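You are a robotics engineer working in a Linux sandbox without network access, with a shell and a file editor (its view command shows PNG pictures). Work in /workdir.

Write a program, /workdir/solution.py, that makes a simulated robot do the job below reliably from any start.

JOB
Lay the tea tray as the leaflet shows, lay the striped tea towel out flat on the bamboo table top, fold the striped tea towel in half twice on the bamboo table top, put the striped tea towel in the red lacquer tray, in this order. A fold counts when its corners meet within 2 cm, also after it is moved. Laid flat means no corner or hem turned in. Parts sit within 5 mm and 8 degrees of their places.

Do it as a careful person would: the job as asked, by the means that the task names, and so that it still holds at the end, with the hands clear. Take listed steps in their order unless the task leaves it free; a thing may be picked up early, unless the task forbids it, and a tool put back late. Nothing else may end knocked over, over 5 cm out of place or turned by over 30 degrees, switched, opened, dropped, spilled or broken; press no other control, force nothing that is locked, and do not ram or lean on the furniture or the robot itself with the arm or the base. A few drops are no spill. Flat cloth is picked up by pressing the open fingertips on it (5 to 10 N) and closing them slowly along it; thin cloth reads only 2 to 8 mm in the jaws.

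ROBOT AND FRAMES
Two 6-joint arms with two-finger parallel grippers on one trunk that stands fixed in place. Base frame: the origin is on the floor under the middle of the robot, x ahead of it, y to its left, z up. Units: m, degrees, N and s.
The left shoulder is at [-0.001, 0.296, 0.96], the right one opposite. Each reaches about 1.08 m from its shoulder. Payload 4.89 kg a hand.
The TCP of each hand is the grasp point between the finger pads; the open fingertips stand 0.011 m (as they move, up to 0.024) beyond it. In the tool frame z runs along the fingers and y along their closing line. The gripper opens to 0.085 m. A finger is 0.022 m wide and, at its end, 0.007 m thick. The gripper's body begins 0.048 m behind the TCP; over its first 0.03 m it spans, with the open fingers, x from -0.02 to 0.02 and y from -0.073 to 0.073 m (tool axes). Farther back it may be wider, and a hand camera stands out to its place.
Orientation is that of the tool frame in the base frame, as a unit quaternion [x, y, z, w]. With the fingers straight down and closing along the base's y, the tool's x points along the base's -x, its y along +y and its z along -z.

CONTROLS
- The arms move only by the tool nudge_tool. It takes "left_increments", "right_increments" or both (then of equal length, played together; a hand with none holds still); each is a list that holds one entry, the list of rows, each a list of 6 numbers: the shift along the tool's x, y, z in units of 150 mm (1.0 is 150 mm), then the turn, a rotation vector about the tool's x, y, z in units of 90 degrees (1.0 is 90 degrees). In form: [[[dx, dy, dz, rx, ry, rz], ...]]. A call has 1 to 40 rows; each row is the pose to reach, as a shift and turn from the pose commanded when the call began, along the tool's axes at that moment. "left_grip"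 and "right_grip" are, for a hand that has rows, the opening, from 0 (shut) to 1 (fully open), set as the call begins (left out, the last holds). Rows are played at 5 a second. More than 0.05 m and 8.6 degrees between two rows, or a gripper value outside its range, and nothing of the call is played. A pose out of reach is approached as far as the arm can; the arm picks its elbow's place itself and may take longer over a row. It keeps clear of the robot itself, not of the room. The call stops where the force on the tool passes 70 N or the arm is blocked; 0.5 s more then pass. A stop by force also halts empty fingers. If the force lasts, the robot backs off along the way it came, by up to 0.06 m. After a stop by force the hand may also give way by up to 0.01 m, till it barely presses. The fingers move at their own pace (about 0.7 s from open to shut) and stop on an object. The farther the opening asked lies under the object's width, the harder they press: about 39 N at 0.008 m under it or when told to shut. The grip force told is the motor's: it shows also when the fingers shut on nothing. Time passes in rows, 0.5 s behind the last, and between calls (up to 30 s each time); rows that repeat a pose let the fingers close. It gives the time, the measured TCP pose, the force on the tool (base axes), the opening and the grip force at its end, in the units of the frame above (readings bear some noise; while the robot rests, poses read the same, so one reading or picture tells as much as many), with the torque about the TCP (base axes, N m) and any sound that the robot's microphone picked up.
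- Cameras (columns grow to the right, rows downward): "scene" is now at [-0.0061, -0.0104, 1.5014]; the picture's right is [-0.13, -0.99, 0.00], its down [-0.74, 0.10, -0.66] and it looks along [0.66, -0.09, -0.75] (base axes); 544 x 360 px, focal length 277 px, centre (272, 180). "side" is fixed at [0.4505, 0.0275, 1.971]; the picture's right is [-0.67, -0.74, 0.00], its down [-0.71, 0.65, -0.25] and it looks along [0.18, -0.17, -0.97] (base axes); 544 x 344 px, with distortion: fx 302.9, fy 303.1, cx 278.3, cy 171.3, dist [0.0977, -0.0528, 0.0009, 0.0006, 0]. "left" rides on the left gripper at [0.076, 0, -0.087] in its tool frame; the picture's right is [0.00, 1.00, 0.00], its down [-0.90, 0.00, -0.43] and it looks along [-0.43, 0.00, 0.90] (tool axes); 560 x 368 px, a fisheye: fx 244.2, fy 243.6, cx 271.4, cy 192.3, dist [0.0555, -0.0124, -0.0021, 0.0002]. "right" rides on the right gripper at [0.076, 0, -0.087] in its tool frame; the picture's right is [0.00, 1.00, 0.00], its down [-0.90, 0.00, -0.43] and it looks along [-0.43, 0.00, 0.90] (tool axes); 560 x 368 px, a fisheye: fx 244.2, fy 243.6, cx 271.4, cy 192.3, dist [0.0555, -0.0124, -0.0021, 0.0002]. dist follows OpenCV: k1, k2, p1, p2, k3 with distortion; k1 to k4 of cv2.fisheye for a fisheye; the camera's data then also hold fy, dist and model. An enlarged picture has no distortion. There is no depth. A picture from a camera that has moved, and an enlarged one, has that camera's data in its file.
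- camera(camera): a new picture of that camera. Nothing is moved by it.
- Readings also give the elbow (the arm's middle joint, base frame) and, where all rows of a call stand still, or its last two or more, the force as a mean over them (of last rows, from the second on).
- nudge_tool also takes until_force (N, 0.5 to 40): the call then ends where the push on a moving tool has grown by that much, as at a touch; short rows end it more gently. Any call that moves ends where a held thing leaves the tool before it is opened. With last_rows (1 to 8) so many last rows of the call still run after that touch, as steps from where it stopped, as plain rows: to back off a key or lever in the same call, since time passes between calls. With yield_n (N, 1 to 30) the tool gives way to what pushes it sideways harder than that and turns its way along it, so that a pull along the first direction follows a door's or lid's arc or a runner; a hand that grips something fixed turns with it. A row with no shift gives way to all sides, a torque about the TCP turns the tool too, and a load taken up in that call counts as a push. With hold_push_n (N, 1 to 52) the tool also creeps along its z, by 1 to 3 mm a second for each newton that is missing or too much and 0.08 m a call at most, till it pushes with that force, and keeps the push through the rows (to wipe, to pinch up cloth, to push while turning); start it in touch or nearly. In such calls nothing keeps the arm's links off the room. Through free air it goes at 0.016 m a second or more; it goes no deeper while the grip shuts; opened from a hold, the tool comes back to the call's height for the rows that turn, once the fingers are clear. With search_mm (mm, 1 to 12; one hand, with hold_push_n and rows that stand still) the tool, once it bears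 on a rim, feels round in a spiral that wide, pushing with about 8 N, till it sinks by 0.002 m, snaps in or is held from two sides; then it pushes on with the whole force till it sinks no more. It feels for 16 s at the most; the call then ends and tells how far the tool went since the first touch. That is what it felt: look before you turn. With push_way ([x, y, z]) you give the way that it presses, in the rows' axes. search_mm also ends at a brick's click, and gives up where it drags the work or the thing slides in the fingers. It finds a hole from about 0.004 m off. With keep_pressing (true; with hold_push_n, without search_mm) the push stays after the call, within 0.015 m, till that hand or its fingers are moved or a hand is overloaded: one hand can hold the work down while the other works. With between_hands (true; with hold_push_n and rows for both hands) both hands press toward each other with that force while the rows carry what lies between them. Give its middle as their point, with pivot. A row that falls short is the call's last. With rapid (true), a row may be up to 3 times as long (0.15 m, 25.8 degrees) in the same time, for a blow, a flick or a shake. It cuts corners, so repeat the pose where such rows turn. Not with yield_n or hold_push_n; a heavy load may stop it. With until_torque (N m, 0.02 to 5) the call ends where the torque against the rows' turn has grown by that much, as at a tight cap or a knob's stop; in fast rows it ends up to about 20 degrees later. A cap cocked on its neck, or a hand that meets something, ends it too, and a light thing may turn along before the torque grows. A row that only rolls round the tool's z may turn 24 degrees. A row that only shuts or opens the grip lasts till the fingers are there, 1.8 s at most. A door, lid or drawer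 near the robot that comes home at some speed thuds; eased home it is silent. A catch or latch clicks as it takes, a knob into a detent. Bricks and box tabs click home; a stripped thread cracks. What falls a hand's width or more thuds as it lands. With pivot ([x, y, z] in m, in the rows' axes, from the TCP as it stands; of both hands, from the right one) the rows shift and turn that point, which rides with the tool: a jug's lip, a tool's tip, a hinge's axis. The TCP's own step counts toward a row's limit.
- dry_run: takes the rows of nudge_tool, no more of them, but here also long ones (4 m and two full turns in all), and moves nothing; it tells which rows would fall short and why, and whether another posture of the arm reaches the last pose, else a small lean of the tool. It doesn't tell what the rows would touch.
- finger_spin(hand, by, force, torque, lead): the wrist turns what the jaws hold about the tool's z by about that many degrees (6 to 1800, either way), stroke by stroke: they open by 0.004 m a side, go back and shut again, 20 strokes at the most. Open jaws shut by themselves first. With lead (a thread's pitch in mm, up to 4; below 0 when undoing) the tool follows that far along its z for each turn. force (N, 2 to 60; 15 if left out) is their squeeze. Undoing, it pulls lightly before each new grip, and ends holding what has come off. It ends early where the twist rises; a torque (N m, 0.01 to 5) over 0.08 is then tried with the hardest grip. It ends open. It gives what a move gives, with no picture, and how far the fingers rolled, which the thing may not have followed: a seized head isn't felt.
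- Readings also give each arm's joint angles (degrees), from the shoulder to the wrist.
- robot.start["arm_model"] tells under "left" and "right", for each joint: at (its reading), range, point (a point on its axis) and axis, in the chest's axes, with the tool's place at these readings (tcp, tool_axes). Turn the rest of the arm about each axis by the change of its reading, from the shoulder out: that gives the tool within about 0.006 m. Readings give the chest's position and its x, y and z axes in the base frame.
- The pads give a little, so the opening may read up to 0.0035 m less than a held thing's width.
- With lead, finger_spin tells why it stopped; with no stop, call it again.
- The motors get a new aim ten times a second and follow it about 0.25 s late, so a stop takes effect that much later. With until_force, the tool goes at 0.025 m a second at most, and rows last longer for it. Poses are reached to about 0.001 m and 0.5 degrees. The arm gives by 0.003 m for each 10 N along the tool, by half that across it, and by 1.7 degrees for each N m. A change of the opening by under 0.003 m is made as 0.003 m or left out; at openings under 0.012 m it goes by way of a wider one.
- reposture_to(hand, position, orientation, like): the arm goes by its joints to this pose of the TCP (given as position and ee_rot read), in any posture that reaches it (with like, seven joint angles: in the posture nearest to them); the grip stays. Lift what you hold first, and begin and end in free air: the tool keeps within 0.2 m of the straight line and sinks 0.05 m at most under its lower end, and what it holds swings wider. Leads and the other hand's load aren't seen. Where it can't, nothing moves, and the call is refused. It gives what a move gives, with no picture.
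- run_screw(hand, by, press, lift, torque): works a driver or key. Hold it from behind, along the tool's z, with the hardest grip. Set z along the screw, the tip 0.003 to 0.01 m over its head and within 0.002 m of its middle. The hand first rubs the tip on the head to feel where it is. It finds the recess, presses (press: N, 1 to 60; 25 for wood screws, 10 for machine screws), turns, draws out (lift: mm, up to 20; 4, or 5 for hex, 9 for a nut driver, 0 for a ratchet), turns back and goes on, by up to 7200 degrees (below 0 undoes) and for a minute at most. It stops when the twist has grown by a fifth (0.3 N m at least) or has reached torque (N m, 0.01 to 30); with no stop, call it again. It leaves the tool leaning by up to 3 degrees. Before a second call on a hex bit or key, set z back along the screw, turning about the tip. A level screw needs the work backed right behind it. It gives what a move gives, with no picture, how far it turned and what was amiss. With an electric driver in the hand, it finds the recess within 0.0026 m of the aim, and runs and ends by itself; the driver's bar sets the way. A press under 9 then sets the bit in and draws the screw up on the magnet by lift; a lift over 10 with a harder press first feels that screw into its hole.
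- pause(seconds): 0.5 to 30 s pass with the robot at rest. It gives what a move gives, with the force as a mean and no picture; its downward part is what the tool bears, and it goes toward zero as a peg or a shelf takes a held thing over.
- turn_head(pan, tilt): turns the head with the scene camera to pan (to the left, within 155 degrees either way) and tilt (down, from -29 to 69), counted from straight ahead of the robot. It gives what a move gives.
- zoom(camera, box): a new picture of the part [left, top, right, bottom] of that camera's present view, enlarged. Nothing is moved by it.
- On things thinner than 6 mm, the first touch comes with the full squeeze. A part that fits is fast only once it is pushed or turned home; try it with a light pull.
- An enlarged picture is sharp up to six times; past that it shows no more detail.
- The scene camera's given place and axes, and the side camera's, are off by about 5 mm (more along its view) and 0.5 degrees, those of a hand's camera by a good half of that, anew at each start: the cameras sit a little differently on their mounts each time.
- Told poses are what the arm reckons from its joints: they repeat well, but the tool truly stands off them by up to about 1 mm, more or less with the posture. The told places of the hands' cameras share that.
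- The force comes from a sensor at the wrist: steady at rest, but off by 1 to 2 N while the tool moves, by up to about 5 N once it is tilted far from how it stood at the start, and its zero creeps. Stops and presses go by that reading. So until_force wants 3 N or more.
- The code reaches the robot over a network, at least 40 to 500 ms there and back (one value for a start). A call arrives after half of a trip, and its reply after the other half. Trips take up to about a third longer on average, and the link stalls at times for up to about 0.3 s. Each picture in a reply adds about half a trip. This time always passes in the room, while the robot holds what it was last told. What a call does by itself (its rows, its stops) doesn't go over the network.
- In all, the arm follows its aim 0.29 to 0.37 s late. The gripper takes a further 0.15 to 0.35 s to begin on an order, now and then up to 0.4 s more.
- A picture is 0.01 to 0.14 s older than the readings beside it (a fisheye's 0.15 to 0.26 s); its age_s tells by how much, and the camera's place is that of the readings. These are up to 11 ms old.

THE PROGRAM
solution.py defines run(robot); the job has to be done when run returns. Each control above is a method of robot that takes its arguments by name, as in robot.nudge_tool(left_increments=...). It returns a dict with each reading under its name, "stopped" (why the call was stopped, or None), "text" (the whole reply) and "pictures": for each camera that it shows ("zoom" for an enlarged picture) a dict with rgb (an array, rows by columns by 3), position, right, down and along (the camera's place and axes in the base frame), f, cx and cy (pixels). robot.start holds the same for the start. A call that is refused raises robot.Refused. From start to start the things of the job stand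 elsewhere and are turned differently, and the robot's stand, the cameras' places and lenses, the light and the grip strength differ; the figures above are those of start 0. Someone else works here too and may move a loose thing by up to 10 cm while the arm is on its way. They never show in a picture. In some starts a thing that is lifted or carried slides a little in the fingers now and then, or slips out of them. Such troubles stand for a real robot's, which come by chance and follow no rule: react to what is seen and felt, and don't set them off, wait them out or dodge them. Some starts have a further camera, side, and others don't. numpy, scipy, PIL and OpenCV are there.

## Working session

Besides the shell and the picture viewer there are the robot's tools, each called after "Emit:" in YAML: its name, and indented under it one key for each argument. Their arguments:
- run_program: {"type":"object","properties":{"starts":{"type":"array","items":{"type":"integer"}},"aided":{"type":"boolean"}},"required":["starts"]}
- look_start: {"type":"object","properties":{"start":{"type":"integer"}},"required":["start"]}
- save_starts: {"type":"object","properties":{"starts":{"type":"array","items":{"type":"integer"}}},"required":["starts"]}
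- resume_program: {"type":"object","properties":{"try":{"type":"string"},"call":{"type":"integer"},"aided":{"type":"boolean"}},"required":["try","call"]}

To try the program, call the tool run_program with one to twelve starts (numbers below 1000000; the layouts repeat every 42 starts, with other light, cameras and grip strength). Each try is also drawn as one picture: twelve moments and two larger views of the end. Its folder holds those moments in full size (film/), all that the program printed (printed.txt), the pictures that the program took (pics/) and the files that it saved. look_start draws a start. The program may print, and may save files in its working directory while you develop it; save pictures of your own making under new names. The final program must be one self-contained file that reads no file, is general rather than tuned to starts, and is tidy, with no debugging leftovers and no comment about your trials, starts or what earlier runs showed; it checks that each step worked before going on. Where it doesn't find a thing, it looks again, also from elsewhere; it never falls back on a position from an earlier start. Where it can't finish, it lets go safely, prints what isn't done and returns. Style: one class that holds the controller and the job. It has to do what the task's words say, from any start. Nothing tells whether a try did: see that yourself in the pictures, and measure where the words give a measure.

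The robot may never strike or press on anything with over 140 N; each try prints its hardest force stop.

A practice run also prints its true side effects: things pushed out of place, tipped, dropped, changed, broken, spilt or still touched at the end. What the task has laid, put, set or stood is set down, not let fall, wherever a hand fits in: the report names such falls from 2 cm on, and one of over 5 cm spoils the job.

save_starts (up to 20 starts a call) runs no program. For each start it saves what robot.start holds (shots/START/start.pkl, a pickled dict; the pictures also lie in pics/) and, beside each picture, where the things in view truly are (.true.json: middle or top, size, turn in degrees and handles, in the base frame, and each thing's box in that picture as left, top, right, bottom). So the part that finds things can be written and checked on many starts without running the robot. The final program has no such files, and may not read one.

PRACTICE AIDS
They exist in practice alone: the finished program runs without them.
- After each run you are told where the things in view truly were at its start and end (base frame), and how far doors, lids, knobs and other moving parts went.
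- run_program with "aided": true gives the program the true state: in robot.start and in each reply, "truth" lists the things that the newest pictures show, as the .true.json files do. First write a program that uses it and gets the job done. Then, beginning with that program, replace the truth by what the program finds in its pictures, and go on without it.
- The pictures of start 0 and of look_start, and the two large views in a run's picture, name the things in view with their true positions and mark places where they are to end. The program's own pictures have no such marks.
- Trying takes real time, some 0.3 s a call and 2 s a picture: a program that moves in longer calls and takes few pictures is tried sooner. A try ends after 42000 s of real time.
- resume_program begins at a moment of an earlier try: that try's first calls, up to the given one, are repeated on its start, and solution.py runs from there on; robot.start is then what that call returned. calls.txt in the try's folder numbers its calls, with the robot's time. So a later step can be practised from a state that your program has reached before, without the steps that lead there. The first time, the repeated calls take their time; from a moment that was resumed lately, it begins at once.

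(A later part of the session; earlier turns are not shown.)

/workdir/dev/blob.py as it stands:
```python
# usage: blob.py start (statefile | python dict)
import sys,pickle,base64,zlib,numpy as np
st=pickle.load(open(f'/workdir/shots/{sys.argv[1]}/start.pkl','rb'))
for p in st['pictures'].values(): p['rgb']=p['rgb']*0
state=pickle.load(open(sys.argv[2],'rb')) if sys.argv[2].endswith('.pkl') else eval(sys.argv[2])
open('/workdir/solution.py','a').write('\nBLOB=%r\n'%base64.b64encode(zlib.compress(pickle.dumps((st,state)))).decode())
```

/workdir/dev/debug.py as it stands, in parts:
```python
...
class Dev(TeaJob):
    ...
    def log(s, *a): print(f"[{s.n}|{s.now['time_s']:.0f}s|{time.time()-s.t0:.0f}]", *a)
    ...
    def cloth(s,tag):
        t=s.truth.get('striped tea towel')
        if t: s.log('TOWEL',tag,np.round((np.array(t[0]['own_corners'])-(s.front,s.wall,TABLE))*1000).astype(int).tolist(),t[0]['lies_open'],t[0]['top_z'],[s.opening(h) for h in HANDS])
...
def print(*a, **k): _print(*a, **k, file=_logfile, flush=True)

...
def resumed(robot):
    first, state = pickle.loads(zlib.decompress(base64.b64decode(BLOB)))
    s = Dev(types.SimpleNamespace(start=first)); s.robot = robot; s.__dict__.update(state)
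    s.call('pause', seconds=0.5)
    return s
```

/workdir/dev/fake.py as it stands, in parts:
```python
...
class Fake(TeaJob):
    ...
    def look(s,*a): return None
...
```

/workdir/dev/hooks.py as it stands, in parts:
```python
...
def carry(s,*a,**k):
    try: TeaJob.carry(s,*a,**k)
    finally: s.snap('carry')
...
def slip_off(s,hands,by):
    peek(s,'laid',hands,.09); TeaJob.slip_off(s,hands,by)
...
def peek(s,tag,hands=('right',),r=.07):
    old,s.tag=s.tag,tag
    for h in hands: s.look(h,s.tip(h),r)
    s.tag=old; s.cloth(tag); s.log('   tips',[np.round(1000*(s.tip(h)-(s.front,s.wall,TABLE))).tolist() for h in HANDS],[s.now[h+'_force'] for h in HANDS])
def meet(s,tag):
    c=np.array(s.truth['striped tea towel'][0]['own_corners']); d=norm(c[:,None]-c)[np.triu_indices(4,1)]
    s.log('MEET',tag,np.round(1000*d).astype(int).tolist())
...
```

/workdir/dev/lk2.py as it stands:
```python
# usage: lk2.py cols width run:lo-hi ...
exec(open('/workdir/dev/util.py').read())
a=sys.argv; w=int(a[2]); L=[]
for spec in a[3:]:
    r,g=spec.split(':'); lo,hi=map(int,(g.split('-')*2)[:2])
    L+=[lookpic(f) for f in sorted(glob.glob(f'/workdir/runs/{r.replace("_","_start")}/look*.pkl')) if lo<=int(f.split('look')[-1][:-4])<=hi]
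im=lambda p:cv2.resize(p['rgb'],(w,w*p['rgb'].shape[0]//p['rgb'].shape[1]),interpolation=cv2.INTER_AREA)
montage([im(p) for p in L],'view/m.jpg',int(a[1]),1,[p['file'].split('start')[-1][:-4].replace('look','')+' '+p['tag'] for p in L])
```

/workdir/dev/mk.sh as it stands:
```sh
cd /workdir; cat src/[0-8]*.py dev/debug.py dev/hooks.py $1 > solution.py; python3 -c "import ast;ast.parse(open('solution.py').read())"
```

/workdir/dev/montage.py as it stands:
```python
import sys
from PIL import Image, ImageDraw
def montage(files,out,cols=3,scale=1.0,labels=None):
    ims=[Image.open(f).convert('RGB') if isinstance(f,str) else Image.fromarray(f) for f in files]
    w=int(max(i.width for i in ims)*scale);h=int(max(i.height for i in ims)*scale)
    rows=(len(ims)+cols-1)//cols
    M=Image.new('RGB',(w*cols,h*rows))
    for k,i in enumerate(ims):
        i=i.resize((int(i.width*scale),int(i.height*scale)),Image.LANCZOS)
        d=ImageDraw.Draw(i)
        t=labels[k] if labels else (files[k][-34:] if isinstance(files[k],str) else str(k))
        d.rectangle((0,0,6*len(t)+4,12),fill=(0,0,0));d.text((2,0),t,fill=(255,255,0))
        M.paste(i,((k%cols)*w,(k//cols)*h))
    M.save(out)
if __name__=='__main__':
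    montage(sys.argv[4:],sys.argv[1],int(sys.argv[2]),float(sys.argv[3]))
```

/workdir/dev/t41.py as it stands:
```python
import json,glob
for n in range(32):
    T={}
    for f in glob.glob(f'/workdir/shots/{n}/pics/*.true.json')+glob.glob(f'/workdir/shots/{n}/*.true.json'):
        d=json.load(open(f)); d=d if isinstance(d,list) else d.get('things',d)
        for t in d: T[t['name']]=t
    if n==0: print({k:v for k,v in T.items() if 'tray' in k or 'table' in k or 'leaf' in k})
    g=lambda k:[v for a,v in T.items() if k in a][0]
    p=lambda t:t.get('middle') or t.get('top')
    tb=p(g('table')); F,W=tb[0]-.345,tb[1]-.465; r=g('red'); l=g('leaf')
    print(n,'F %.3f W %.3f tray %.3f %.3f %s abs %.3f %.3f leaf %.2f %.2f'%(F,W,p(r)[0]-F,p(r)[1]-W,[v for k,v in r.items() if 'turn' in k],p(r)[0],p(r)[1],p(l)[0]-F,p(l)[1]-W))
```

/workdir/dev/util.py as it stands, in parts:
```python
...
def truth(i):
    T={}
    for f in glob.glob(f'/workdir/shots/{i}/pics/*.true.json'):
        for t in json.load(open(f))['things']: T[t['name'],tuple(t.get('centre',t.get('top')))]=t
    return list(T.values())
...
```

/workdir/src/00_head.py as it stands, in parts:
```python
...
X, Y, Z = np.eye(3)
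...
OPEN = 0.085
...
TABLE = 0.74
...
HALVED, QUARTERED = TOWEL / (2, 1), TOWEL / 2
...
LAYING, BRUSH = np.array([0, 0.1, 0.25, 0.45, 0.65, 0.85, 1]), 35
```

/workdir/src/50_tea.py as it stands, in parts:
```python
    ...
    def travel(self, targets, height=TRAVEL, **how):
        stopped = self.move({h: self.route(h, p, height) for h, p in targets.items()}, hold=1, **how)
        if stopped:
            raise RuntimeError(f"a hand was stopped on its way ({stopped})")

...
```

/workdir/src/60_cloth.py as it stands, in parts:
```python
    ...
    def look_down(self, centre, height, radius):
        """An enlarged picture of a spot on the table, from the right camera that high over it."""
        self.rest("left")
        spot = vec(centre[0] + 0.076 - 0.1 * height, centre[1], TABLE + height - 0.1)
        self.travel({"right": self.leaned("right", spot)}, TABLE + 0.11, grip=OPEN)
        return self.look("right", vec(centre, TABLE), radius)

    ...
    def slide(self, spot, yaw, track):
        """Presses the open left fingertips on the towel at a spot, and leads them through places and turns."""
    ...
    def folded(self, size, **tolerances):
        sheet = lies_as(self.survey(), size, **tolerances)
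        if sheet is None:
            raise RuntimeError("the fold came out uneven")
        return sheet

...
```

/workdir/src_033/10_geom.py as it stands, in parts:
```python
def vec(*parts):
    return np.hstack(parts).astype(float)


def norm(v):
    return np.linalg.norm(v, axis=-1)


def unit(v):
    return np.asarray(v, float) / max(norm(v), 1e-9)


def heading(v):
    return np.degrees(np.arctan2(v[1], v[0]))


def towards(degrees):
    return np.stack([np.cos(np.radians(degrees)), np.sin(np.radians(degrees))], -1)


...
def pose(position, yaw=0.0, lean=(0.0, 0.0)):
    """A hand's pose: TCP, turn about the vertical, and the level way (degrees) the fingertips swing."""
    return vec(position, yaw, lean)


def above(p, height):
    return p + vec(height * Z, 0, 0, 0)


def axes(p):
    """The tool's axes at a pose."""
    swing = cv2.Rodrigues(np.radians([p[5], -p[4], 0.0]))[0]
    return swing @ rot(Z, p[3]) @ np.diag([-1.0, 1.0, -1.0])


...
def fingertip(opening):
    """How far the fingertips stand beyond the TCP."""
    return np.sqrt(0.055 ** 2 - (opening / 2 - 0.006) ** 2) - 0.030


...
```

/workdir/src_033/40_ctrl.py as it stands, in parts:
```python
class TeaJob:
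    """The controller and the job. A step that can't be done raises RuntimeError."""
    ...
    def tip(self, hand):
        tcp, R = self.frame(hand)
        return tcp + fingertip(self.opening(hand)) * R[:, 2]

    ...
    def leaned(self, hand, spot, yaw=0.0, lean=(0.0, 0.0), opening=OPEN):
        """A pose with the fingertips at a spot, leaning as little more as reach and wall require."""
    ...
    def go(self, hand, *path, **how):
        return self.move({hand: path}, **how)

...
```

```bash
cd /workdir; sed -i "s/t.get('middle') or t.get('top')/t.get('centre') or t.get('top')/; s/l=g('leaf')/l=([v for a,v in T.items() if 'leaf' in a]+[tb])[0]/; s/\[v for k,v in r.items() if 'turn' in k\]/r['yaw']+90/; s/if n==0: .*//" dev/t41.py; python3 dev/t41.py; head -3 runs/036_start21/log.txt; awk -F'|' '{print substr($2,1,150)}' runs/036_start21/log.txt | sed 's/[0-9.-]\+/N/g' | sort | uniq -c
```

```text
0.335 -0.25 -90 0 35 [[0.27, -0.11, 0.91], [0.16, -0.16, 0.91], [0.25, -0.25, 0.86]] | left hand would fall short: row 2 (row 2: the arm would meet the other arm; short by 0.085 m and 0.0 degrees; no clear posture reaches the last pose from here; it does with the tool turned by [0.0, 15.0, 0.0] degrees about the base axes)
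0.335 -0.25 -90 0 45 [[0.24, -0.12, 0.88], [0.12, -0.16, 0.88], [0.23, -0.25, 0.84]] | left hand would fall short: row 1, 2 (row 1: the arm would meet the other arm; short by 0.025 m and 8.0 degrees; no clear posture reaches the last pose from here; it does with the tool turned by [0.0, 30.0, 0.0] degrees about the base axes)
0.335 -0.25 -90 0 55 [[0.22, -0.12, 0.85], [0.1, -0.16, 0.85], [0.2, -0.25, 0.83]] | left hand would fall short: row 1, 2 (row 1: the arm would meet the other arm; short by 0.062 m and 20.0 degrees; no clear posture reaches the last pose from here; it does with the tool turned by [-12.0, 21.0, -17.0] degrees about the base axes)
     54  every row is in reach
      8  left hand would fall short: row N (row N: the arm would meet the other arm; short by N m and N degrees; no clear posture reaches the last pose 
      2  left hand would fall short: row N (row N: the arm would meet the other arm; short by N m and N degrees; no clear posture reaches the last pose f
     26  left hand would fall short: row N (row N: the arm would meet the robot's body; short by N m and N degrees; no clear posture reaches the last po
      2  left hand would fall short: row N, N (row N: the arm would meet the other arm; short by N m and N degrees; no clear posture reaches the last p
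      4  left hand would fall short: row N, N (row N: the arm would meet the other arm; short by N m and N degrees; no clear posture reaches the last poTraceback (most recent call last):
  File "/workdir/dev/t41.py", line 11, in <module>
    print(n,'F %.3f W %.3f tray %.3f %.3f %s abs %.3f %.3f leaf %.2f %.2f'%(F,W,p(r)[0]-F,p(r)[1]-W,r['yaw']+90,p(r)[0],p(r)[1],p(l)[0]-F,p(l)[1]-W))
                                                                                                                                ~^^^
  File "/workdir/dev/t41.py", line 9, in <lambda>
    p=lambda t:t.get('centre') or t.get('top')
               ^^^^^
AttributeError: 'list' object has no attribute 'get'
```

```bash
cd /workdir; sed -i "s/+\[tb\])/+[r])/" dev/t41.py; python3 dev/t41.py | sort -k3,3 -k7,7; python3 - <<'E'
import re,collections
D=collections.OrderedDict()
for l in open('/workdir/runs/036_start21/log.txt'):
    if '|' not in l: continue
    a,b=l.split('|',1); w=a.split(); J=eval(' '.join(w[5:]))
    m=re.findall(r'short by ([\d.]+)',b)
    D.setdefault(tuple(w[:3]),[]).append('%s/%s:%s%s'%(w[3],w[4],'ok' if 'every' in b else ('arm' if 'other arm' in b else 'body')+m[0][1:], J and str(J[1]).replace(' ','').replace('0.','.')))
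for k,v in D.items():
    if k[2]=='90': print(*k,*v)
E
```

```text
2 F 0.439 W -0.585 tray 0.200 0.784 -13.0 abs 0.639 0.199 leaf 0.20 0.78
1 F 0.439 W -0.585 tray 0.303 0.796 -5.0 abs 0.742 0.211 leaf 0.30 0.80
0 F 0.489 W -0.585 tray 0.146 0.766 1.0 abs 0.635 0.181 leaf 0.15 0.77
0.335 -0.25 90 0/35:arm.085[.16,-.16,.91] 0/45:arm.018[.12,-.16,.88] 0/55:arm.037[.1,-.16,.85] -25/35:ok[.17,-.12,.89] -25/45:body.009[.14,-.11,.85] -25/55:body.075[.11,-.11,.81]
0.335 -0.13 90 0/35:ok[.15,-.05,.91] 0/45:ok[.12,-.05,.88] 0/55:body.027[.09,-.05,.84] -25/35:ok[.16,-.01,.89] -25/45:body.014[.13,.0,.85] -25/55:body.079[.11,.01,.81]
0.385 -0.25 90 0/35:arm.021[.2,-.16,.91] 0/45:arm.08[.17,-.16,.88] 0/55:arm.011[.14,-.17,.84] -25/35:ok[.21,-.13,.89] -25/45:body.006[.18,-.12,.85] -25/55:body.058[.16,-.11,.81]
0.385 -0.13 90 0/35:ok[.2,-.05,.9] 0/45:ok[.16,-.05,.87] 0/55:body.042[.14,-.05,.83] -25/35:ok[.21,-.01,.88] -25/45:body.012[.18,-.0,.85] -25/55:body.064[.16,.0,.81]
0.435 -0.25 90 0/35:ok[.25,-.17,.9] 0/45:arm.011[.21,-.17,.87] 0/55:arm.062[.19,-.17,.83] -25/35:ok[.26,-.13,.89] -25/45:ok[.23,-.12,.85] -25/55:body.005[.21,-.12,.81]
0.435 -0.13 90 0/35:ok[.24,-.06,.9] 0/45:ok[.21,-.06,.87] 0/55:body.031[.18,-.06,.83] -25/35:ok[.25,-.02,.88] -25/45:ok[.22,-.01,.85] -25/55:body.017[.2,-.0,.81]
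0.535 -0.25 90 0/35:ok[.34,-.18,.9] 0/45:ok[.31,-.18,.87] 0/55:ok[.28,-.18,.82] -25/35:ok[.35,-.14,.88] -25/45:ok[.32,-.13,.85] -25/55:ok[.3,-.12,.81]
0.535 -0.13 90 0/35:ok[.33,-.06,.89] 0/45:ok[.3,-.07,.86] 0/55:ok[.28,-.07,.82] -25/35:ok[.34,-.03,.88] -25/45:ok[.32,-.02,.85] -25/55:ok[.3,-.01,.8]Traceback (most recent call last):
  File "/workdir/dev/t41.py", line 10, in <module>
    tb=p(g('table')); F,W=tb[0]-.345,tb[1]-.465; r=g('red'); l=([v for a,v in T.items() if 'leaf' in a]+[r])[0]
         ~^^^^^^^^^
  File "/workdir/dev/t41.py", line 8, in <lambda>
    g=lambda k:[v for a,v in T.items() if k in a][0]
               ~~~~~~~~~~~~~~~~~~~~~~~~~~~~~~~~~~^^^
IndexError: list index out of range
```

```bash
cd /workdir; cat > dev/t41.py <<'E'
import json,glob
for n in range(32):
    T={}
    for f in glob.glob(f'/workdir/shots/{n}/**/*.true.json',recursive=True):
        d=json.load(open(f)); d=d if isinstance(d,list) else d.get('things',d)
        for t in d: T[t['name']]=t
    p=lambda t:t.get('centre') or t.get('top')
    r=T.get('red lacquer tray'); tb=T.get('bamboo table top'); tt=T.get('tea tray')
    if tb: F,W=p(tb)[0]-.345,p(tb)[1]-.465
    else: F,W=p(tt)[0]-.295,p(tt)[1]-.15
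    l=T.get('leaflet')
    print(n,'F %.3f W %.3f tray %.3f %.3f %s abs %.3f %.3f'%(F,W,p(r)[0]-F,p(r)[1]-W,r['yaw']+90,p(r)[0],p(r)[1]),l and ('%.2f %.2f'%(p(l)[0]-F,p(l)[1]-W),l['size']))
E
python3 dev/t41.py | sort -k3,3 -k7,7
```

```text
2 F 0.439 W -0.585 tray 0.200 0.784 -13.0 abs 0.639 0.199 None
1 F 0.439 W -0.585 tray 0.303 0.796 -5.0 abs 0.742 0.211 None
0 F 0.489 W -0.585 tray 0.146 0.766 1.0 abs 0.635 0.181 NoneTraceback (most recent call last):
  File "/workdir/dev/t41.py", line 10, in <module>
    else: F,W=p(tt)[0]-.295,p(tt)[1]-.15
              ~^^^^
  File "/workdir/dev/t41.py", line 7, in <lambda>
    p=lambda t:t.get('centre') or t.get('top')
               ^^^^^
AttributeError: 'NoneType' object has no attribute 'get'
```

```bash
cd /workdir; ls shots/3 shots/3/pics; grep -n "def " dev/util.py; python3 - <<'E'
import json,glob,collections
for n in range(32):
    T={}
    for f in glob.glob(f'/workdir/shots/{n}/**/*.true.json',recursive=True):
        d=json.load(open(f)); d=d if isinstance(d,list) else d.get('things',d)
        for t in d: T[t['name']]=t
    p=lambda t:t and (t.get('centre') or t.get('top'))[:2]
    r=T.get('red lacquer tray'); tb=T.get('bamboo table top'); tt=T.get('tea tray')
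    F=tb and round(p(tb)[0]-.345,3) or tt and round(p(tt)[0]-.295,3); W=tb and round(p(tb)[1]-.465,3) or tt and round(p(tt)[1]-.15,3)
    print(n,F,W,p(r),r and r['yaw']+90,F and r and (round(p(r)[0]-F,2),round(p(r)[1]-W,2)),end=' | ')
E
```

```text
shots/3:
pics
start.pkl

shots/3/pics:
000_left.json
000_left.png
000_left.true.json
000_right.json
000_right.png
000_right.true.json
000_scene.json
000_scene.png
000_scene.true.json
000_side.json
000_side.png
000_side.true.json
7:def truth(i):
12:def prep(pic):
14:def startpic(i,h):
18:def filepic(f):
22:def disp(tone,seen=None):
26:def flip(im): return np.ascontiguousarray(im[::-1,::-1])
27:def lookpic(f):
30:def looks(pat,tag=None):
36:def drawview(pic,view,marks=(),truthc=None):
0 0.489 -0.585 [0.635, 0.181] 1.0 (0.15, 0.77) | 1 0.439 -0.585 [0.742, 0.211] -5.0 (0.3, 0.8) | 2 0.439 -0.585 [0.639, 0.199] -13.0 (0.2, 0.78) | 3 None None [0.545, 0.129] 2.0 None | 4 0.439 -0.585 [0.718, 0.2] -5.0 (0.28, 0.78) | 5 0.539 -0.685 [0.781, 0.077] -19.0 (0.24, 0.76) | 6 0.539 -0.685 [0.725, 0.075] 4.0 (0.19, 0.76) | 7 0.439 -0.585 [0.665, 0.193] 9.0 (0.23, 0.78) | 8 0.439 -0.685 [0.585, 0.105] -5.0 (0.15, 0.79) | 9 0.439 -0.585 [0.696, 0.198] -8.0 (0.26, 0.78) | 10 0.439 -0.585 [0.689, 0.199] -6.0 (0.25, 0.78) | 11 0.439 -0.585 [0.645, 0.167] 7.0 (0.21, 0.75) | 12 0.439 -0.585 [0.649, 0.164] 2.0 (0.21, 0.75) | 13 0.389 -0.635 [0.619, 0.125] -24.0 (0.23, 0.76) | 14 0.489 -0.635 [0.759, 0.112] -3.0 (0.27, 0.75) | 15 0.439 -0.585 [0.617, 0.18] -19.0 (0.18, 0.76) | 16 0.439 -0.585 [0.66, 0.197] 2.0 (0.22, 0.78) | 17 0.539 -0.635 [0.793, 0.146] -12.0 (0.25, 0.78) | 18 0.439 -0.635 [0.626, 0.116] 9.0 (0.19, 0.75) | 19 0.489 -0.635 [0.64, 0.129] 1.0 (0.15, 0.76) | 20 0.489 -0.635 [0.641, 0.124] -8.0 (0.15, 0.76) | 21 0.339 -0.685 [0.555,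 0.069] -8.0 (0.22, 0.75) | 22 0.439 -0.585 [0.731, 0.19] -14.0 (0.29, 0.77) | 23 0.489 -0.635 [0.733, 0.145] -1.0 (0.24, 0.78) | 24 0.389 -0.585 [0.529, 0.182] 3.0 (0.14, 0.77) | 25 0.439 -0.585 [0.656, 0.184] -17.0 (0.22, 0.77) | 26 0.539 -0.635 [0.723, 0.145] -10.0 (0.18, 0.78) | 27 0.439 -0.685 [0.666, 0.101] -9.0 (0.23, 0.79) | 28 0.489 -0.635 [0.656, 0.153] -4.0 (0.17, 0.79) | 29 0.389 -0.635 [0.671, 0.155] -6.0 (0.28, 0.79) | 30 0.439 -0.585 [0.622, 0.188] 18.0 (0.18, 0.77) | 31 0.539 -0.635 None None None | 
```

```bash
cd /workdir
cat > dev/e19.py <<'E'
def bring_to_edge(self, sheet, size, side, jut):
    lengths = norm(sheet[[1, 2]] - sheet[[0, 3]])[:, None]
    for _ in range(3):
        end, turn = sheet[[0, 3]].mean(0), 90 - heading(sheet[3] - sheet[0])
        self.slide(end + 0.07 * towards(-turn), -turn, [(self.front + 0.069 - jut, side, turn)])
        sheet = self.folded(size, slack=0.04, blunt=0.04)
        sheet[[0, 3]] = sheet[[1, 2]] + lengths * unit(sheet[0] + sheet[3] - sheet[1] - sheet[2])
        self.log('JUT',sheet[[0,3],0]-self.front)
        if np.abs(sheet[[0, 3], 0] + jut - self.front).max() < 0.005:
            return sheet
    raise RuntimeError("the towel would not come to lie at the table's edge")
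def state(s,tag):
    peek(s,tag,['left'],.16); t=s.truth['striped tea towel'][0]; c=np.array(t['own_corners']); m=np.array(t.get('centre'))
    s.log('   yaw by corners from tip %.0f hand %.0f dist %.0f'%(heading(c.mean(0)-s.tip('left')),s.at('left')[3]-90,1000*norm(c.mean(0)-s.tip('left')))); meet(s,tag)
def run(robot):
    global S
    s=S=resumed(robot)
    try:
        sheet=bring_to_edge(s,s.folded(QUARTERED[::-1]),QUARTERED[::-1],s.lane,.026)
        mid=sheet[[0,3]].mean(0); way=heading(sheet[3]-sheet[0])-90
        s.travel({'right':s.leaned('right',vec(s.front-.0,mid[1]-.2,TABLE+.03),0,(0,40))}); s.look('right',vec(mid,TABLE),.1)
        s.travel({'right':s.leaned('right',vec(s.front+.15,s.wall+.19,1.12))})
        p=pose((s.front-.006,mid[1],TABLE+.001),way+90,45*towards(way)); p=p-pose(axes(p)@(0,0,fingertip(0)))
        s.travel({'left':above(p,.03)},TABLE+.1,grip=OPEN); s.go('left',p,speed=.05,hold=1); peek(s,'open',['left'],.07)
        s.go('left',p,grip=.04,hold=3); peek(s,'half',['left'],.07)
        s.go('left',p,grip=0,hold=4); peek(s,'shut',['left'],.07); state(s,'shut')
        def at(axle,w,up=.008,lean=40,L=.09): return s.leaned('left',vec(axle-L*towards(w),TABLE+up),w+90,lean*towards(w),0)
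        axle=vec(s.front-.006+.09,mid[1]); C=lambda path,**k:TeaJob.carry(s,{'left':path},speed=.06,turn=25,hold=1,**k)
        C([at(axle+(0,.03*(w/90)**2),w) for w in (0,-15,-30,-45)]); state(s,'45')
        C([at(axle+(0,.03*(w/90)**2),w) for w in (-60,-75,-90)]); state(s,'90')
        m,turn=s.red_tray; goal=m-.235*towards(turn+90)-.035*Y[:2]
        C([at(goal+(.05,0),-90)]); state(s,'side')
        C([at(goal+(0,.02),turn-90)]); state(s,'back')
        w=vec(towards(turn+90),0)
        track = ((-0.11, 0.06, 25), (-0.03, 0.05, 30), (0.03, 0.02, BRUSH), (0.078, 0.015, BRUSH))
        s.carry({"left": [s.leaned('left',vec(m,TABLE) + on * w + up * Z,turn,-lean*w[:2],0) for on, up, lean in track]}, speed=0.06); state(s,'in')
        s.slip_off(["left"], 0.04 * Z + 0.01 * w); s.look_down(m - (0, 0.08), 0.45, 0.25); s.cloth('end'); meet(s,'end')
    except Exception: print(traceback.format_exc())
E
sh dev/mk.sh dev/e19.py; python3 dev/blob.py 3 runs/035_start3/state207.pkl; sed -n '205,209p' runs/035_start3/calls.txt | cut -c1-120
```

```text
205 508.3 s nudge_tool
206 514.7 s nudge_tool
207 514.9 s zoom
208 517.5 s nudge_tool
209 517.8 s zoom
```

Emit:
resume_program:
  try: "035_start3"
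  call: 207
  aided: true

```text
start 3: the program ran to its end; ended at 597 s after 40 calls; force stops 0; side effects: none; picture: runs/037_start3/film.png
truly, at the start (base frame, m): clay teapot middle [0.504, -0.56, 0.767], turned -89.0 degrees; teapot lid middle [0.438, -0.346, 0.754], turned 131.0 degrees; small tea cup middle [0.512, -0.445, 0.756], turned 67.0 degrees; small tea cup middle [0.432, -0.44, 0.756], turned -9.0 degrees; small tea cup middle [0.501, -0.226, 0.756], turned 33.0 degrees; striped tea towel middle [0.705, -0.121, 0.763], its own corners [[0.72, -0.003, 0.741], [0.67, -0.123, 0.741], [0.677, -0.247, 0.741], [0.837, -0.104, 0.741]], 26% lying open; towel tray top [0.545, 0.129, 0.744], turned -88.0 degrees; red lacquer tray middle [0.545, 0.129, 0.749], turned -88.0 degrees
truly, at the end (base frame, m): clay teapot middle [0.685, -0.546, 0.785], turned -90.0 degrees; teapot lid middle [0.684, -0.544, 0.82], turned 131.0 degrees; small tea cup middle [0.709, -0.437, 0.774], turned 67.0 degrees; small tea cup middle [0.651, -0.467, 0.774], turned -9.0 degrees; small tea cup middle [0.653, -0.406, 0.774], turned 33.0 degrees; striped tea towel middle [0.547, 0.157, 0.749], its own corners [[0.634, 0.082, 0.745], [0.634, 0.091, 0.754], [0.629, 0.083, 0.752], [0.634, 0.107, 0.752]], 26% lying open; bamboo table top top [0.734, -0.17, 0.74], turned -90.0 degrees; towel tray top [0.546, 0.131, 0.744], turned -88.0 degrees; red lacquer tray middle [0.546, 0.131, 0.749], turned -88.0 degrees
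```

```bash
cd /workdir; cut -c1-200 runs/037_start3/log.txt; python3 dev/lk2.py 4 380 037_3:214-260
```

```text
[210|518s|4] TOWEL check2 [[286, 592, 1], [276, 590, 12], [285, 586, 8], [275, 584, 12]] 0.26 0.761 [0.02, 0.0853]
[210|518s|4] SHEET True ([149.0, 180.0, 148.0, 180.0], 0.0014, [3.0, 3.0, 3.0, 1.0]) area 1.028
[210|518s|4] CHECKPOINT 210 
[219|542s|70] TOWEL check2 [[124, 554, 1], [114, 552, 12], [123, 548, 8], [113, 546, 12]] 0.26 0.756 [0.0853, 0.0853]
[219|542s|70] SHEET True ([142.0, 183.0, 145.0, 179.0], 0.0234, [2.0, 4.0, 4.0, 7.0]) area 0.993
[219|542s|70] CHECKPOINT 219 
[219|542s|70] JUT [-0.026  -0.0272]
[225|557s|90] TOWEL open [[124, 554, 1], [114, 552, 12], [123, 548, 8], [113, 546, 12]] 0.26 0.756 [0.0853, 0.0853]
[225|557s|90]    tips [[-16.0, 461.0, 11.0], [150.0, 189.0, 380.0]] [[-0.4, -1.0, -0.4], [-0.5, -0.6, 0.1]]
[227|559s|95] TOWEL half [[124, 554, 1], [114, 552, 12], [123, 548, 8], [113, 546, 12]] 0.26 0.756 [0.04, 0.0853]
[227|559s|95]    tips [[-7.0, 461.0, 2.0], [150.0, 189.0, 380.0]] [[-0.2, -1.5, -0.8], [-0.3, -0.3, 0.1]]
[229|561s|108] TOWEL shut [[123, 553, 1], [113, 552, 12], [123, 547, 8], [103, 549, 12]] 0.25 0.766 [0.004, 0.0853]
[229|561s|108]    tips [[-5.0, 460.0, 5.0], [150.0, 189.0, 380.0]] [[1.1, -2.2, 6.8], [-0.4, -0.6, 0.1]]
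[230|561s|111] TOWEL shut [[123, 553, 1], [113, 552, 12], [123, 547, 8], [103, 549, 12]] 0.25 0.766 [0.004, 0.0853]
[230|561s|111]    tips [[-5.0, 460.0, 5.0], [150.0, 189.0, 380.0]] [[1.1, -2.2, 6.8], [-0.4, -0.6, 0.1]]
[230|561s|111]    yaw by corners from tip 37 hand 0 dist 151
[230|561s|111] MEET shut [15, 9, 23, 12, 10, 20]
[232|566s|141] TOWEL 45 [[167, 513, 1], [162, 518, 11], [166, 506, 6], [155, 522, 12]] 0.25 0.767 [0.0032, 0.0853]
[232|566s|141]    tips [[20.0, 533.0, 9.0], [150.0, 189.0, 380.0]] [[-1.5, -1.5, 0.0], [-0.5, -0.4, 0.2]]
[232|566s|141]    yaw by corners from tip -7 hand -45 dist 144
[232|566s|141] MEET 45 [12, 9, 19, 14, 8, 20]
[234|570s|172] TOWEL 90 [[180, 464, 1], [179, 471, 12], [174, 459, 7], [177, 480, 12]] 0.25 0.771 [0.0027, 0.0853]
[234|570s|172]    tips [[84.0, 581.0, 12.0], [151.0, 189.0, 380.0]] [[-1.5, -1.2, -0.2], [-0.4, -0.7, 0.0]]
[234|570s|172]    yaw by corners from tip -50 hand -90 dist 146
[234|570s|172] MEET 90 [13, 10, 20, 14, 9, 22]
[236|574s|199] TOWEL side [[286, 454, 1], [286, 462, 12], [279, 451, 8], [288, 472, 10]] 0.25 0.771 [0.0027, 0.0853]
[236|574s|199]    tips [[217.0, 588.0, 12.0], [150.0, 189.0, 380.0]] [[-1.2, -1.1, -0.8], [-0.4, -0.6, -0.1]]
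[236|574s|199]    yaw by corners from tip -62 hand -90 dist 145
[236|574s|199] MEET side [14, 10, 20, 14, 10, 23]
[238|577s|215] TOWEL back [[271, 496, 1], [269, 504, 12], [265, 492, 8], [267, 517, 10]] 0.25 0.772 [0.0027, 0.0853]
[238|577s|215]    tips [[165.0, 608.0, 13.0], [150.0, 189.0, 380.0]] [[-1.1, -1.0, -0.6], [-0.3, -0.8, 0.0]]
[238|577s|215]    yaw by corners from tip -46 hand -89 dist 148
[238|577s|215] MEET back [14, 10, 23, 13, 13, 25]
[240|583s|258] TOWEL carry [[250, 719, 5], [251, 729, 14], [245, 720, 12], [250, 745, 12]] 0.25 0.779 [0.0027, 0.0853]
[241|583s|262] TOWEL in [[250, 719, 5], [251, 728, 14], [245, 720, 12], [250, 745, 12]] 0.25 0.779 [0.0027, 0.0853]
[241|583s|262]    tips [[158.0, 846.0, 19.0], [150.0, 189.0, 380.0]] [[-1.4, -1.5, -0.4], [-0.6, -1.0, -0.1]]
[241|583s|262]    yaw by corners from tip -52 hand -88 dist 149
[241|583s|262] MEET in [13, 9, 27, 10, 17, 25]
[242|583s|265] TOWEL laid [[250, 719, 5], [251, 728, 14], [245, 720, 12], [250, 745, 12]] 0.25 0.779 [0.0027, 0.0853]
[242|583s|265]    tips [[158.0, 846.0, 19.0], [150.0, 189.0, 380.0]] [[-1.4, -1.5, -0.4], [-0.6, -1.0, -0.1]]
[247|596s|301] TOWEL end [[251, 721, 5], [251, 730, 14], [246, 722, 12], [251, 746, 12]] 0.26 0.77 [0.022, 0.0853]
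[247|596s|301] MEET end [13, 9, 26, 10, 16, 25]
```

View /workdir/view/m.jpg

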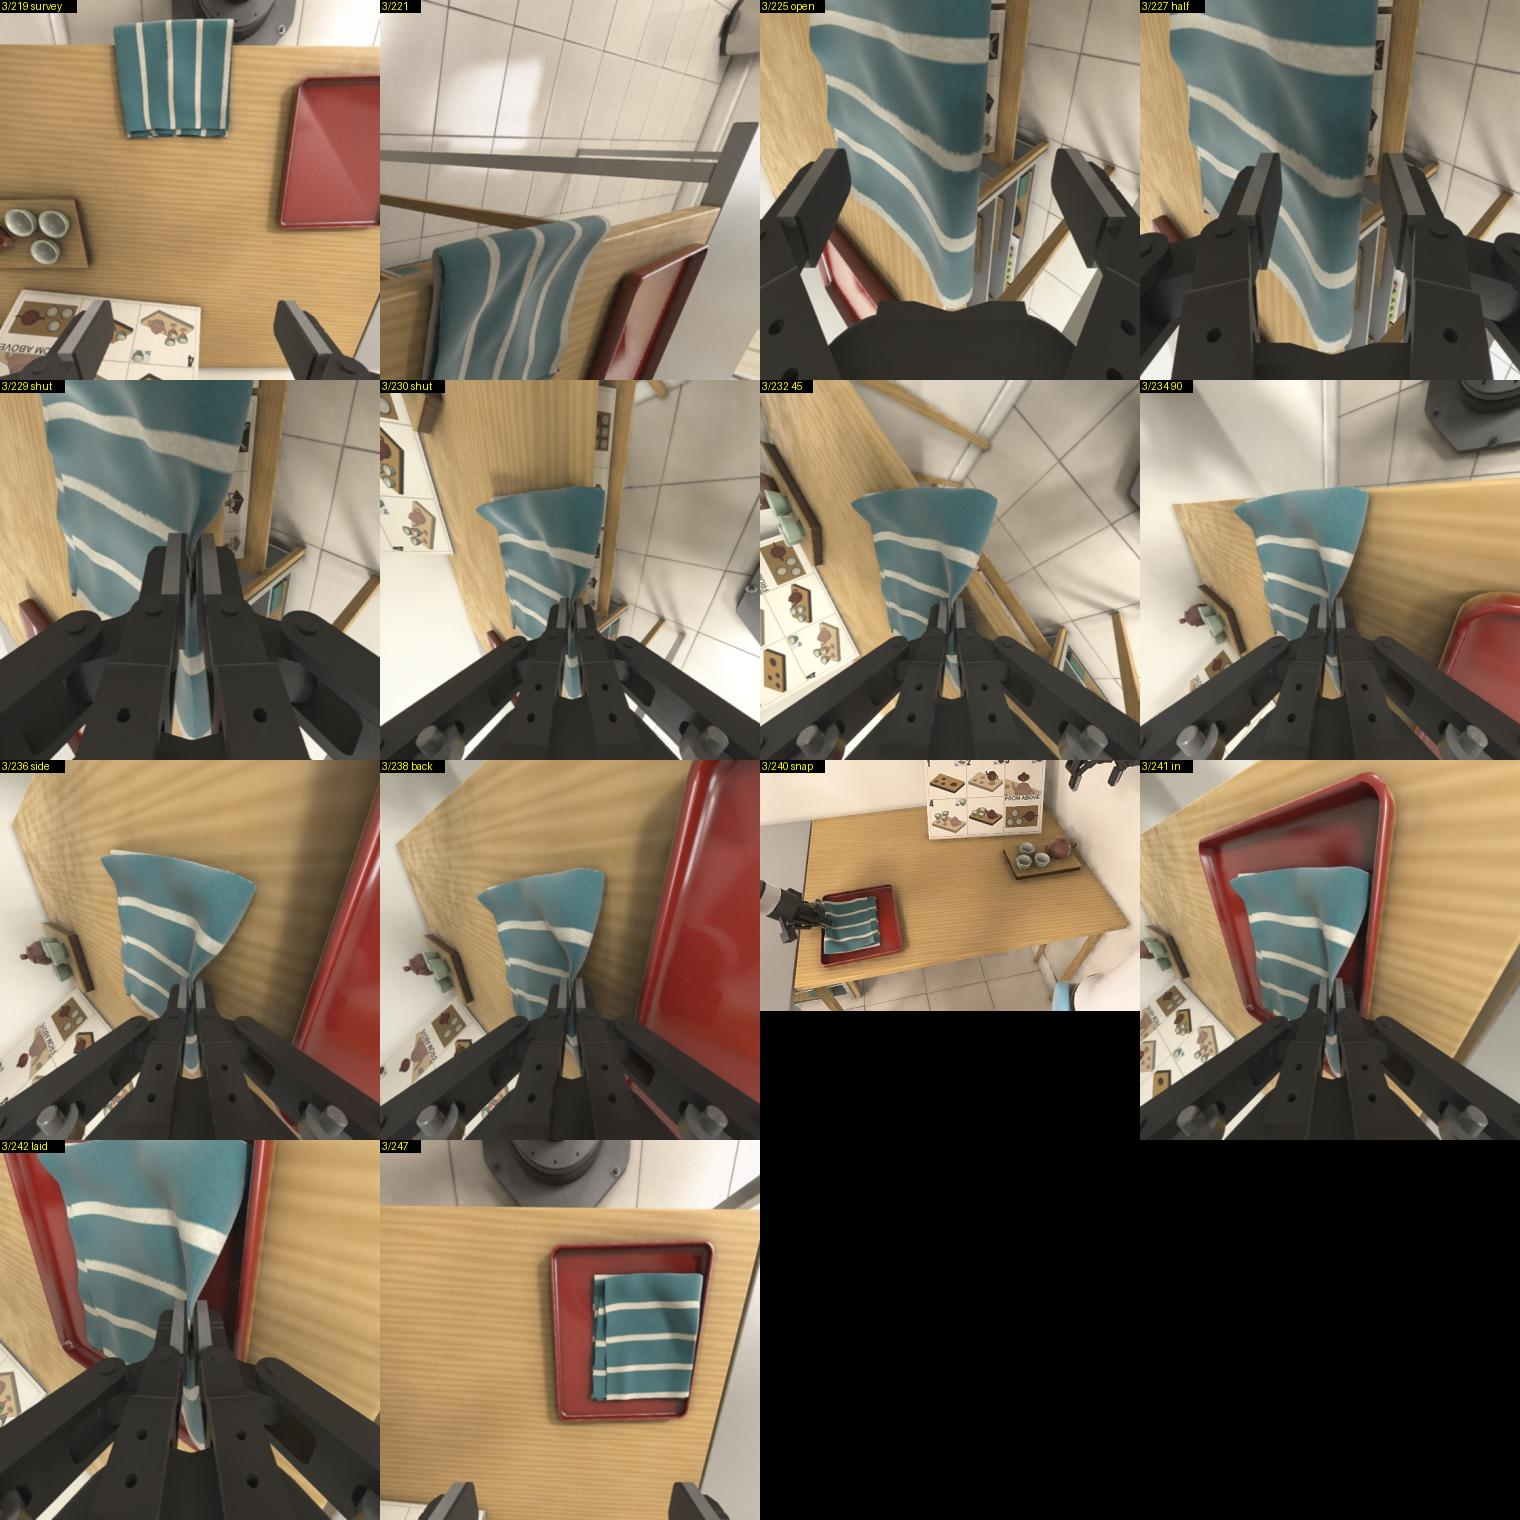

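```bash
cd /workdir
python3 - <<'E'
s=open('dev/e19.py').read()
a=s.index("        s.travel({'right':s.leaned('right',vec(s.front-.0"); b=s.index("        s.travel({'right':s.leaned('right',vec(s.front+.15")
s=s[:a]+s[b:]
a=s.index("        p=pose((s.front-.006"); b=s.index("        def at(")
s=s[:a]+'''        def P(o,x=-.005,z=.006):
            p=pose((s.front+x,mid[1],TABLE+z),way+90,45*towards(way)); return p-pose(axes(p)@(0,-o/2,fingertip(o)))
        s.travel({'left':above(P(.05),.03)-pose(.015*X)},TABLE+.1,grip=.05); s.go('left',above(P(.05),.014),P(.05),speed=.04,hold=1); peek(s,'open',['left'],.07)
        for o in (.038,.026,.014,0):
            s.go('left',P(max(o,.004)),grip=o,speed=.02,hold=3); peek(s,'o%g'%o,['left'],.07)
        meet(s,'shut')
'''+s[b:]
a=s.index("        C([at(axle+(0,.03*(w/90)**2),w) for w in (0,"); b=s.index("        w=vec(towards")
s=s[:a]+'''        m,turn=s.red_tray; goal=m-.25*towards(turn+90)
        C([at(axle+k**2*(goal-axle),way+k*(turn-90-way)) for k in np.linspace(0,1,6)]); state(s,'90')
'''+s[b:]
s=s.replace("(0.078, 0.015, BRUSH)","(0.06, 0.012, BRUSH)")
open('dev/e19.py','w').write(s)
E
sh dev/mk.sh dev/e19.py; python3 dev/blob.py 3 runs/035_start3/state207.pkl
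```

```text
(no output)
```

Emit:
resume_program:
  try: "035_start3"
  call: 207
  aided: true

```text
start 3: the program ran to its end; ended at 550 s after 14 calls; force stops 0; side effects: none; picture: runs/038_start3/film.png
truly, at the start (base frame, m): clay teapot middle [0.504, -0.56, 0.767], turned -89.0 degrees; teapot lid middle [0.438, -0.346, 0.754], turned 131.0 degrees; small tea cup middle [0.512, -0.445, 0.756], turned 67.0 degrees; small tea cup middle [0.432, -0.44, 0.756], turned -9.0 degrees; small tea cup middle [0.501, -0.226, 0.756], turned 33.0 degrees; striped tea towel middle [0.705, -0.121, 0.763], its own corners [[0.72, -0.003, 0.741], [0.67, -0.123, 0.741], [0.677, -0.247, 0.741], [0.837, -0.104, 0.741]], 26% lying open; towel tray top [0.545, 0.129, 0.744], turned -88.0 degrees; red lacquer tray middle [0.545, 0.129, 0.749], turned -88.0 degrees
truly, at the end (base frame, m): clay teapot middle [0.685, -0.546, 0.785], turned -90.0 degrees; teapot lid middle [0.684, -0.544, 0.82], turned 131.0 degrees; small tea cup middle [0.709, -0.437, 0.774], turned 67.0 degrees; small tea cup middle [0.651, -0.467, 0.774], turned -9.0 degrees; small tea cup middle [0.653, -0.406, 0.774], turned 33.0 degrees; striped tea towel middle [0.434, -0.174, 0.744], its own corners [[0.507, -0.086, 0.741], [0.497, -0.087, 0.752], [0.506, -0.091, 0.748], [0.495, -0.093, 0.752]], 26% lying open; bamboo table top top [0.734, -0.17, 0.74], turned -90.0 degrees; towel tray top [0.545, 0.129, 0.744], turned -88.0 degrees; red lacquer tray middle [0.545, 0.129, 0.749], turned -88.0 degrees; tea tray middle [0.684, -0.485, 0.751], turned -90.0 degrees
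```

```bash
cd /workdir; cut -c1-160 runs/038_start3/log.txt | tail -n +4; python3 dev/lk2.py 5 300 038_3:220-260
```

```text
[219|542s|59] TOWEL check2 [[124, 553, 1], [114, 552, 12], [123, 548, 8], [112, 546, 12]] 0.26 0.755 [0.0853, 0.0853]
[219|542s|59] SHEET True ([143.0, 182.0, 144.0, 179.0], 0.0222, [2.0, 4.0, 3.0, 7.0]) area 0.990
[219|542s|59] CHECKPOINT 219 
[219|542s|59] JUT [-0.0264 -0.0275]
[221|550s|67] SHORT left [0.33, -0.1787, 0.7736, 90.3345, 44.9992, 0.2627] [0.3301, -0.1721, 0.8413, 88.9503, 44.357, 0.2582] ['left hand out of reach, approach
Traceback (most recent call last):
  File "solution.py", line 1814, in run
    s.travel({'left':above(P(.05),.03)-pose(.015*X)},TABLE+.1,grip=.05); s.go('left',above(P(.05),.014),P(.05),speed=.04,hold=1); peek(s,'open',['left'],.07)
    ~~~~~~~~^^^^^^^^^^^^^^^^^^^^^^^^^^^^^^^^^^^^^^^^^^^^^^^^^^^^^^^^^^^
  File "solution.py", line 895, in travel
    raise RuntimeError(f"a hand was stopped on its way ({stopped})")
RuntimeError: a hand was stopped on its way (out of reach)
Traceback (most recent call last):
  File "/workdir/dev/lk2.py", line 8, in <module>
    montage([im(p) for p in L],'view/m.jpg',int(a[1]),1,[p['file'].split('start')[-1][:-4].replace('look','')+' '+p['tag'] for p in L])
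    ~~~~~~~^^^^^^^^^^^^^^^^^^^^^^^^^^^^^^^^^^^^^^^^^^^^^^^^^^^^^^^^^^^^^^^^^^^^^^^^^^^^^^^^^^^^^^^^^^^^^^^^^^^^^^^^^^^^^^^^^^^^^^^^^^^^
  File "/workdir/dev/montage.py", line 5, in montage
    w=int(max(i.width for i in ims)*scale);h=int(max(i.height for i in ims)*scale)
          ~~~^^^^^^^^^^^^^^^^^^^^^^
ValueError: max() iterable argument is empty
```

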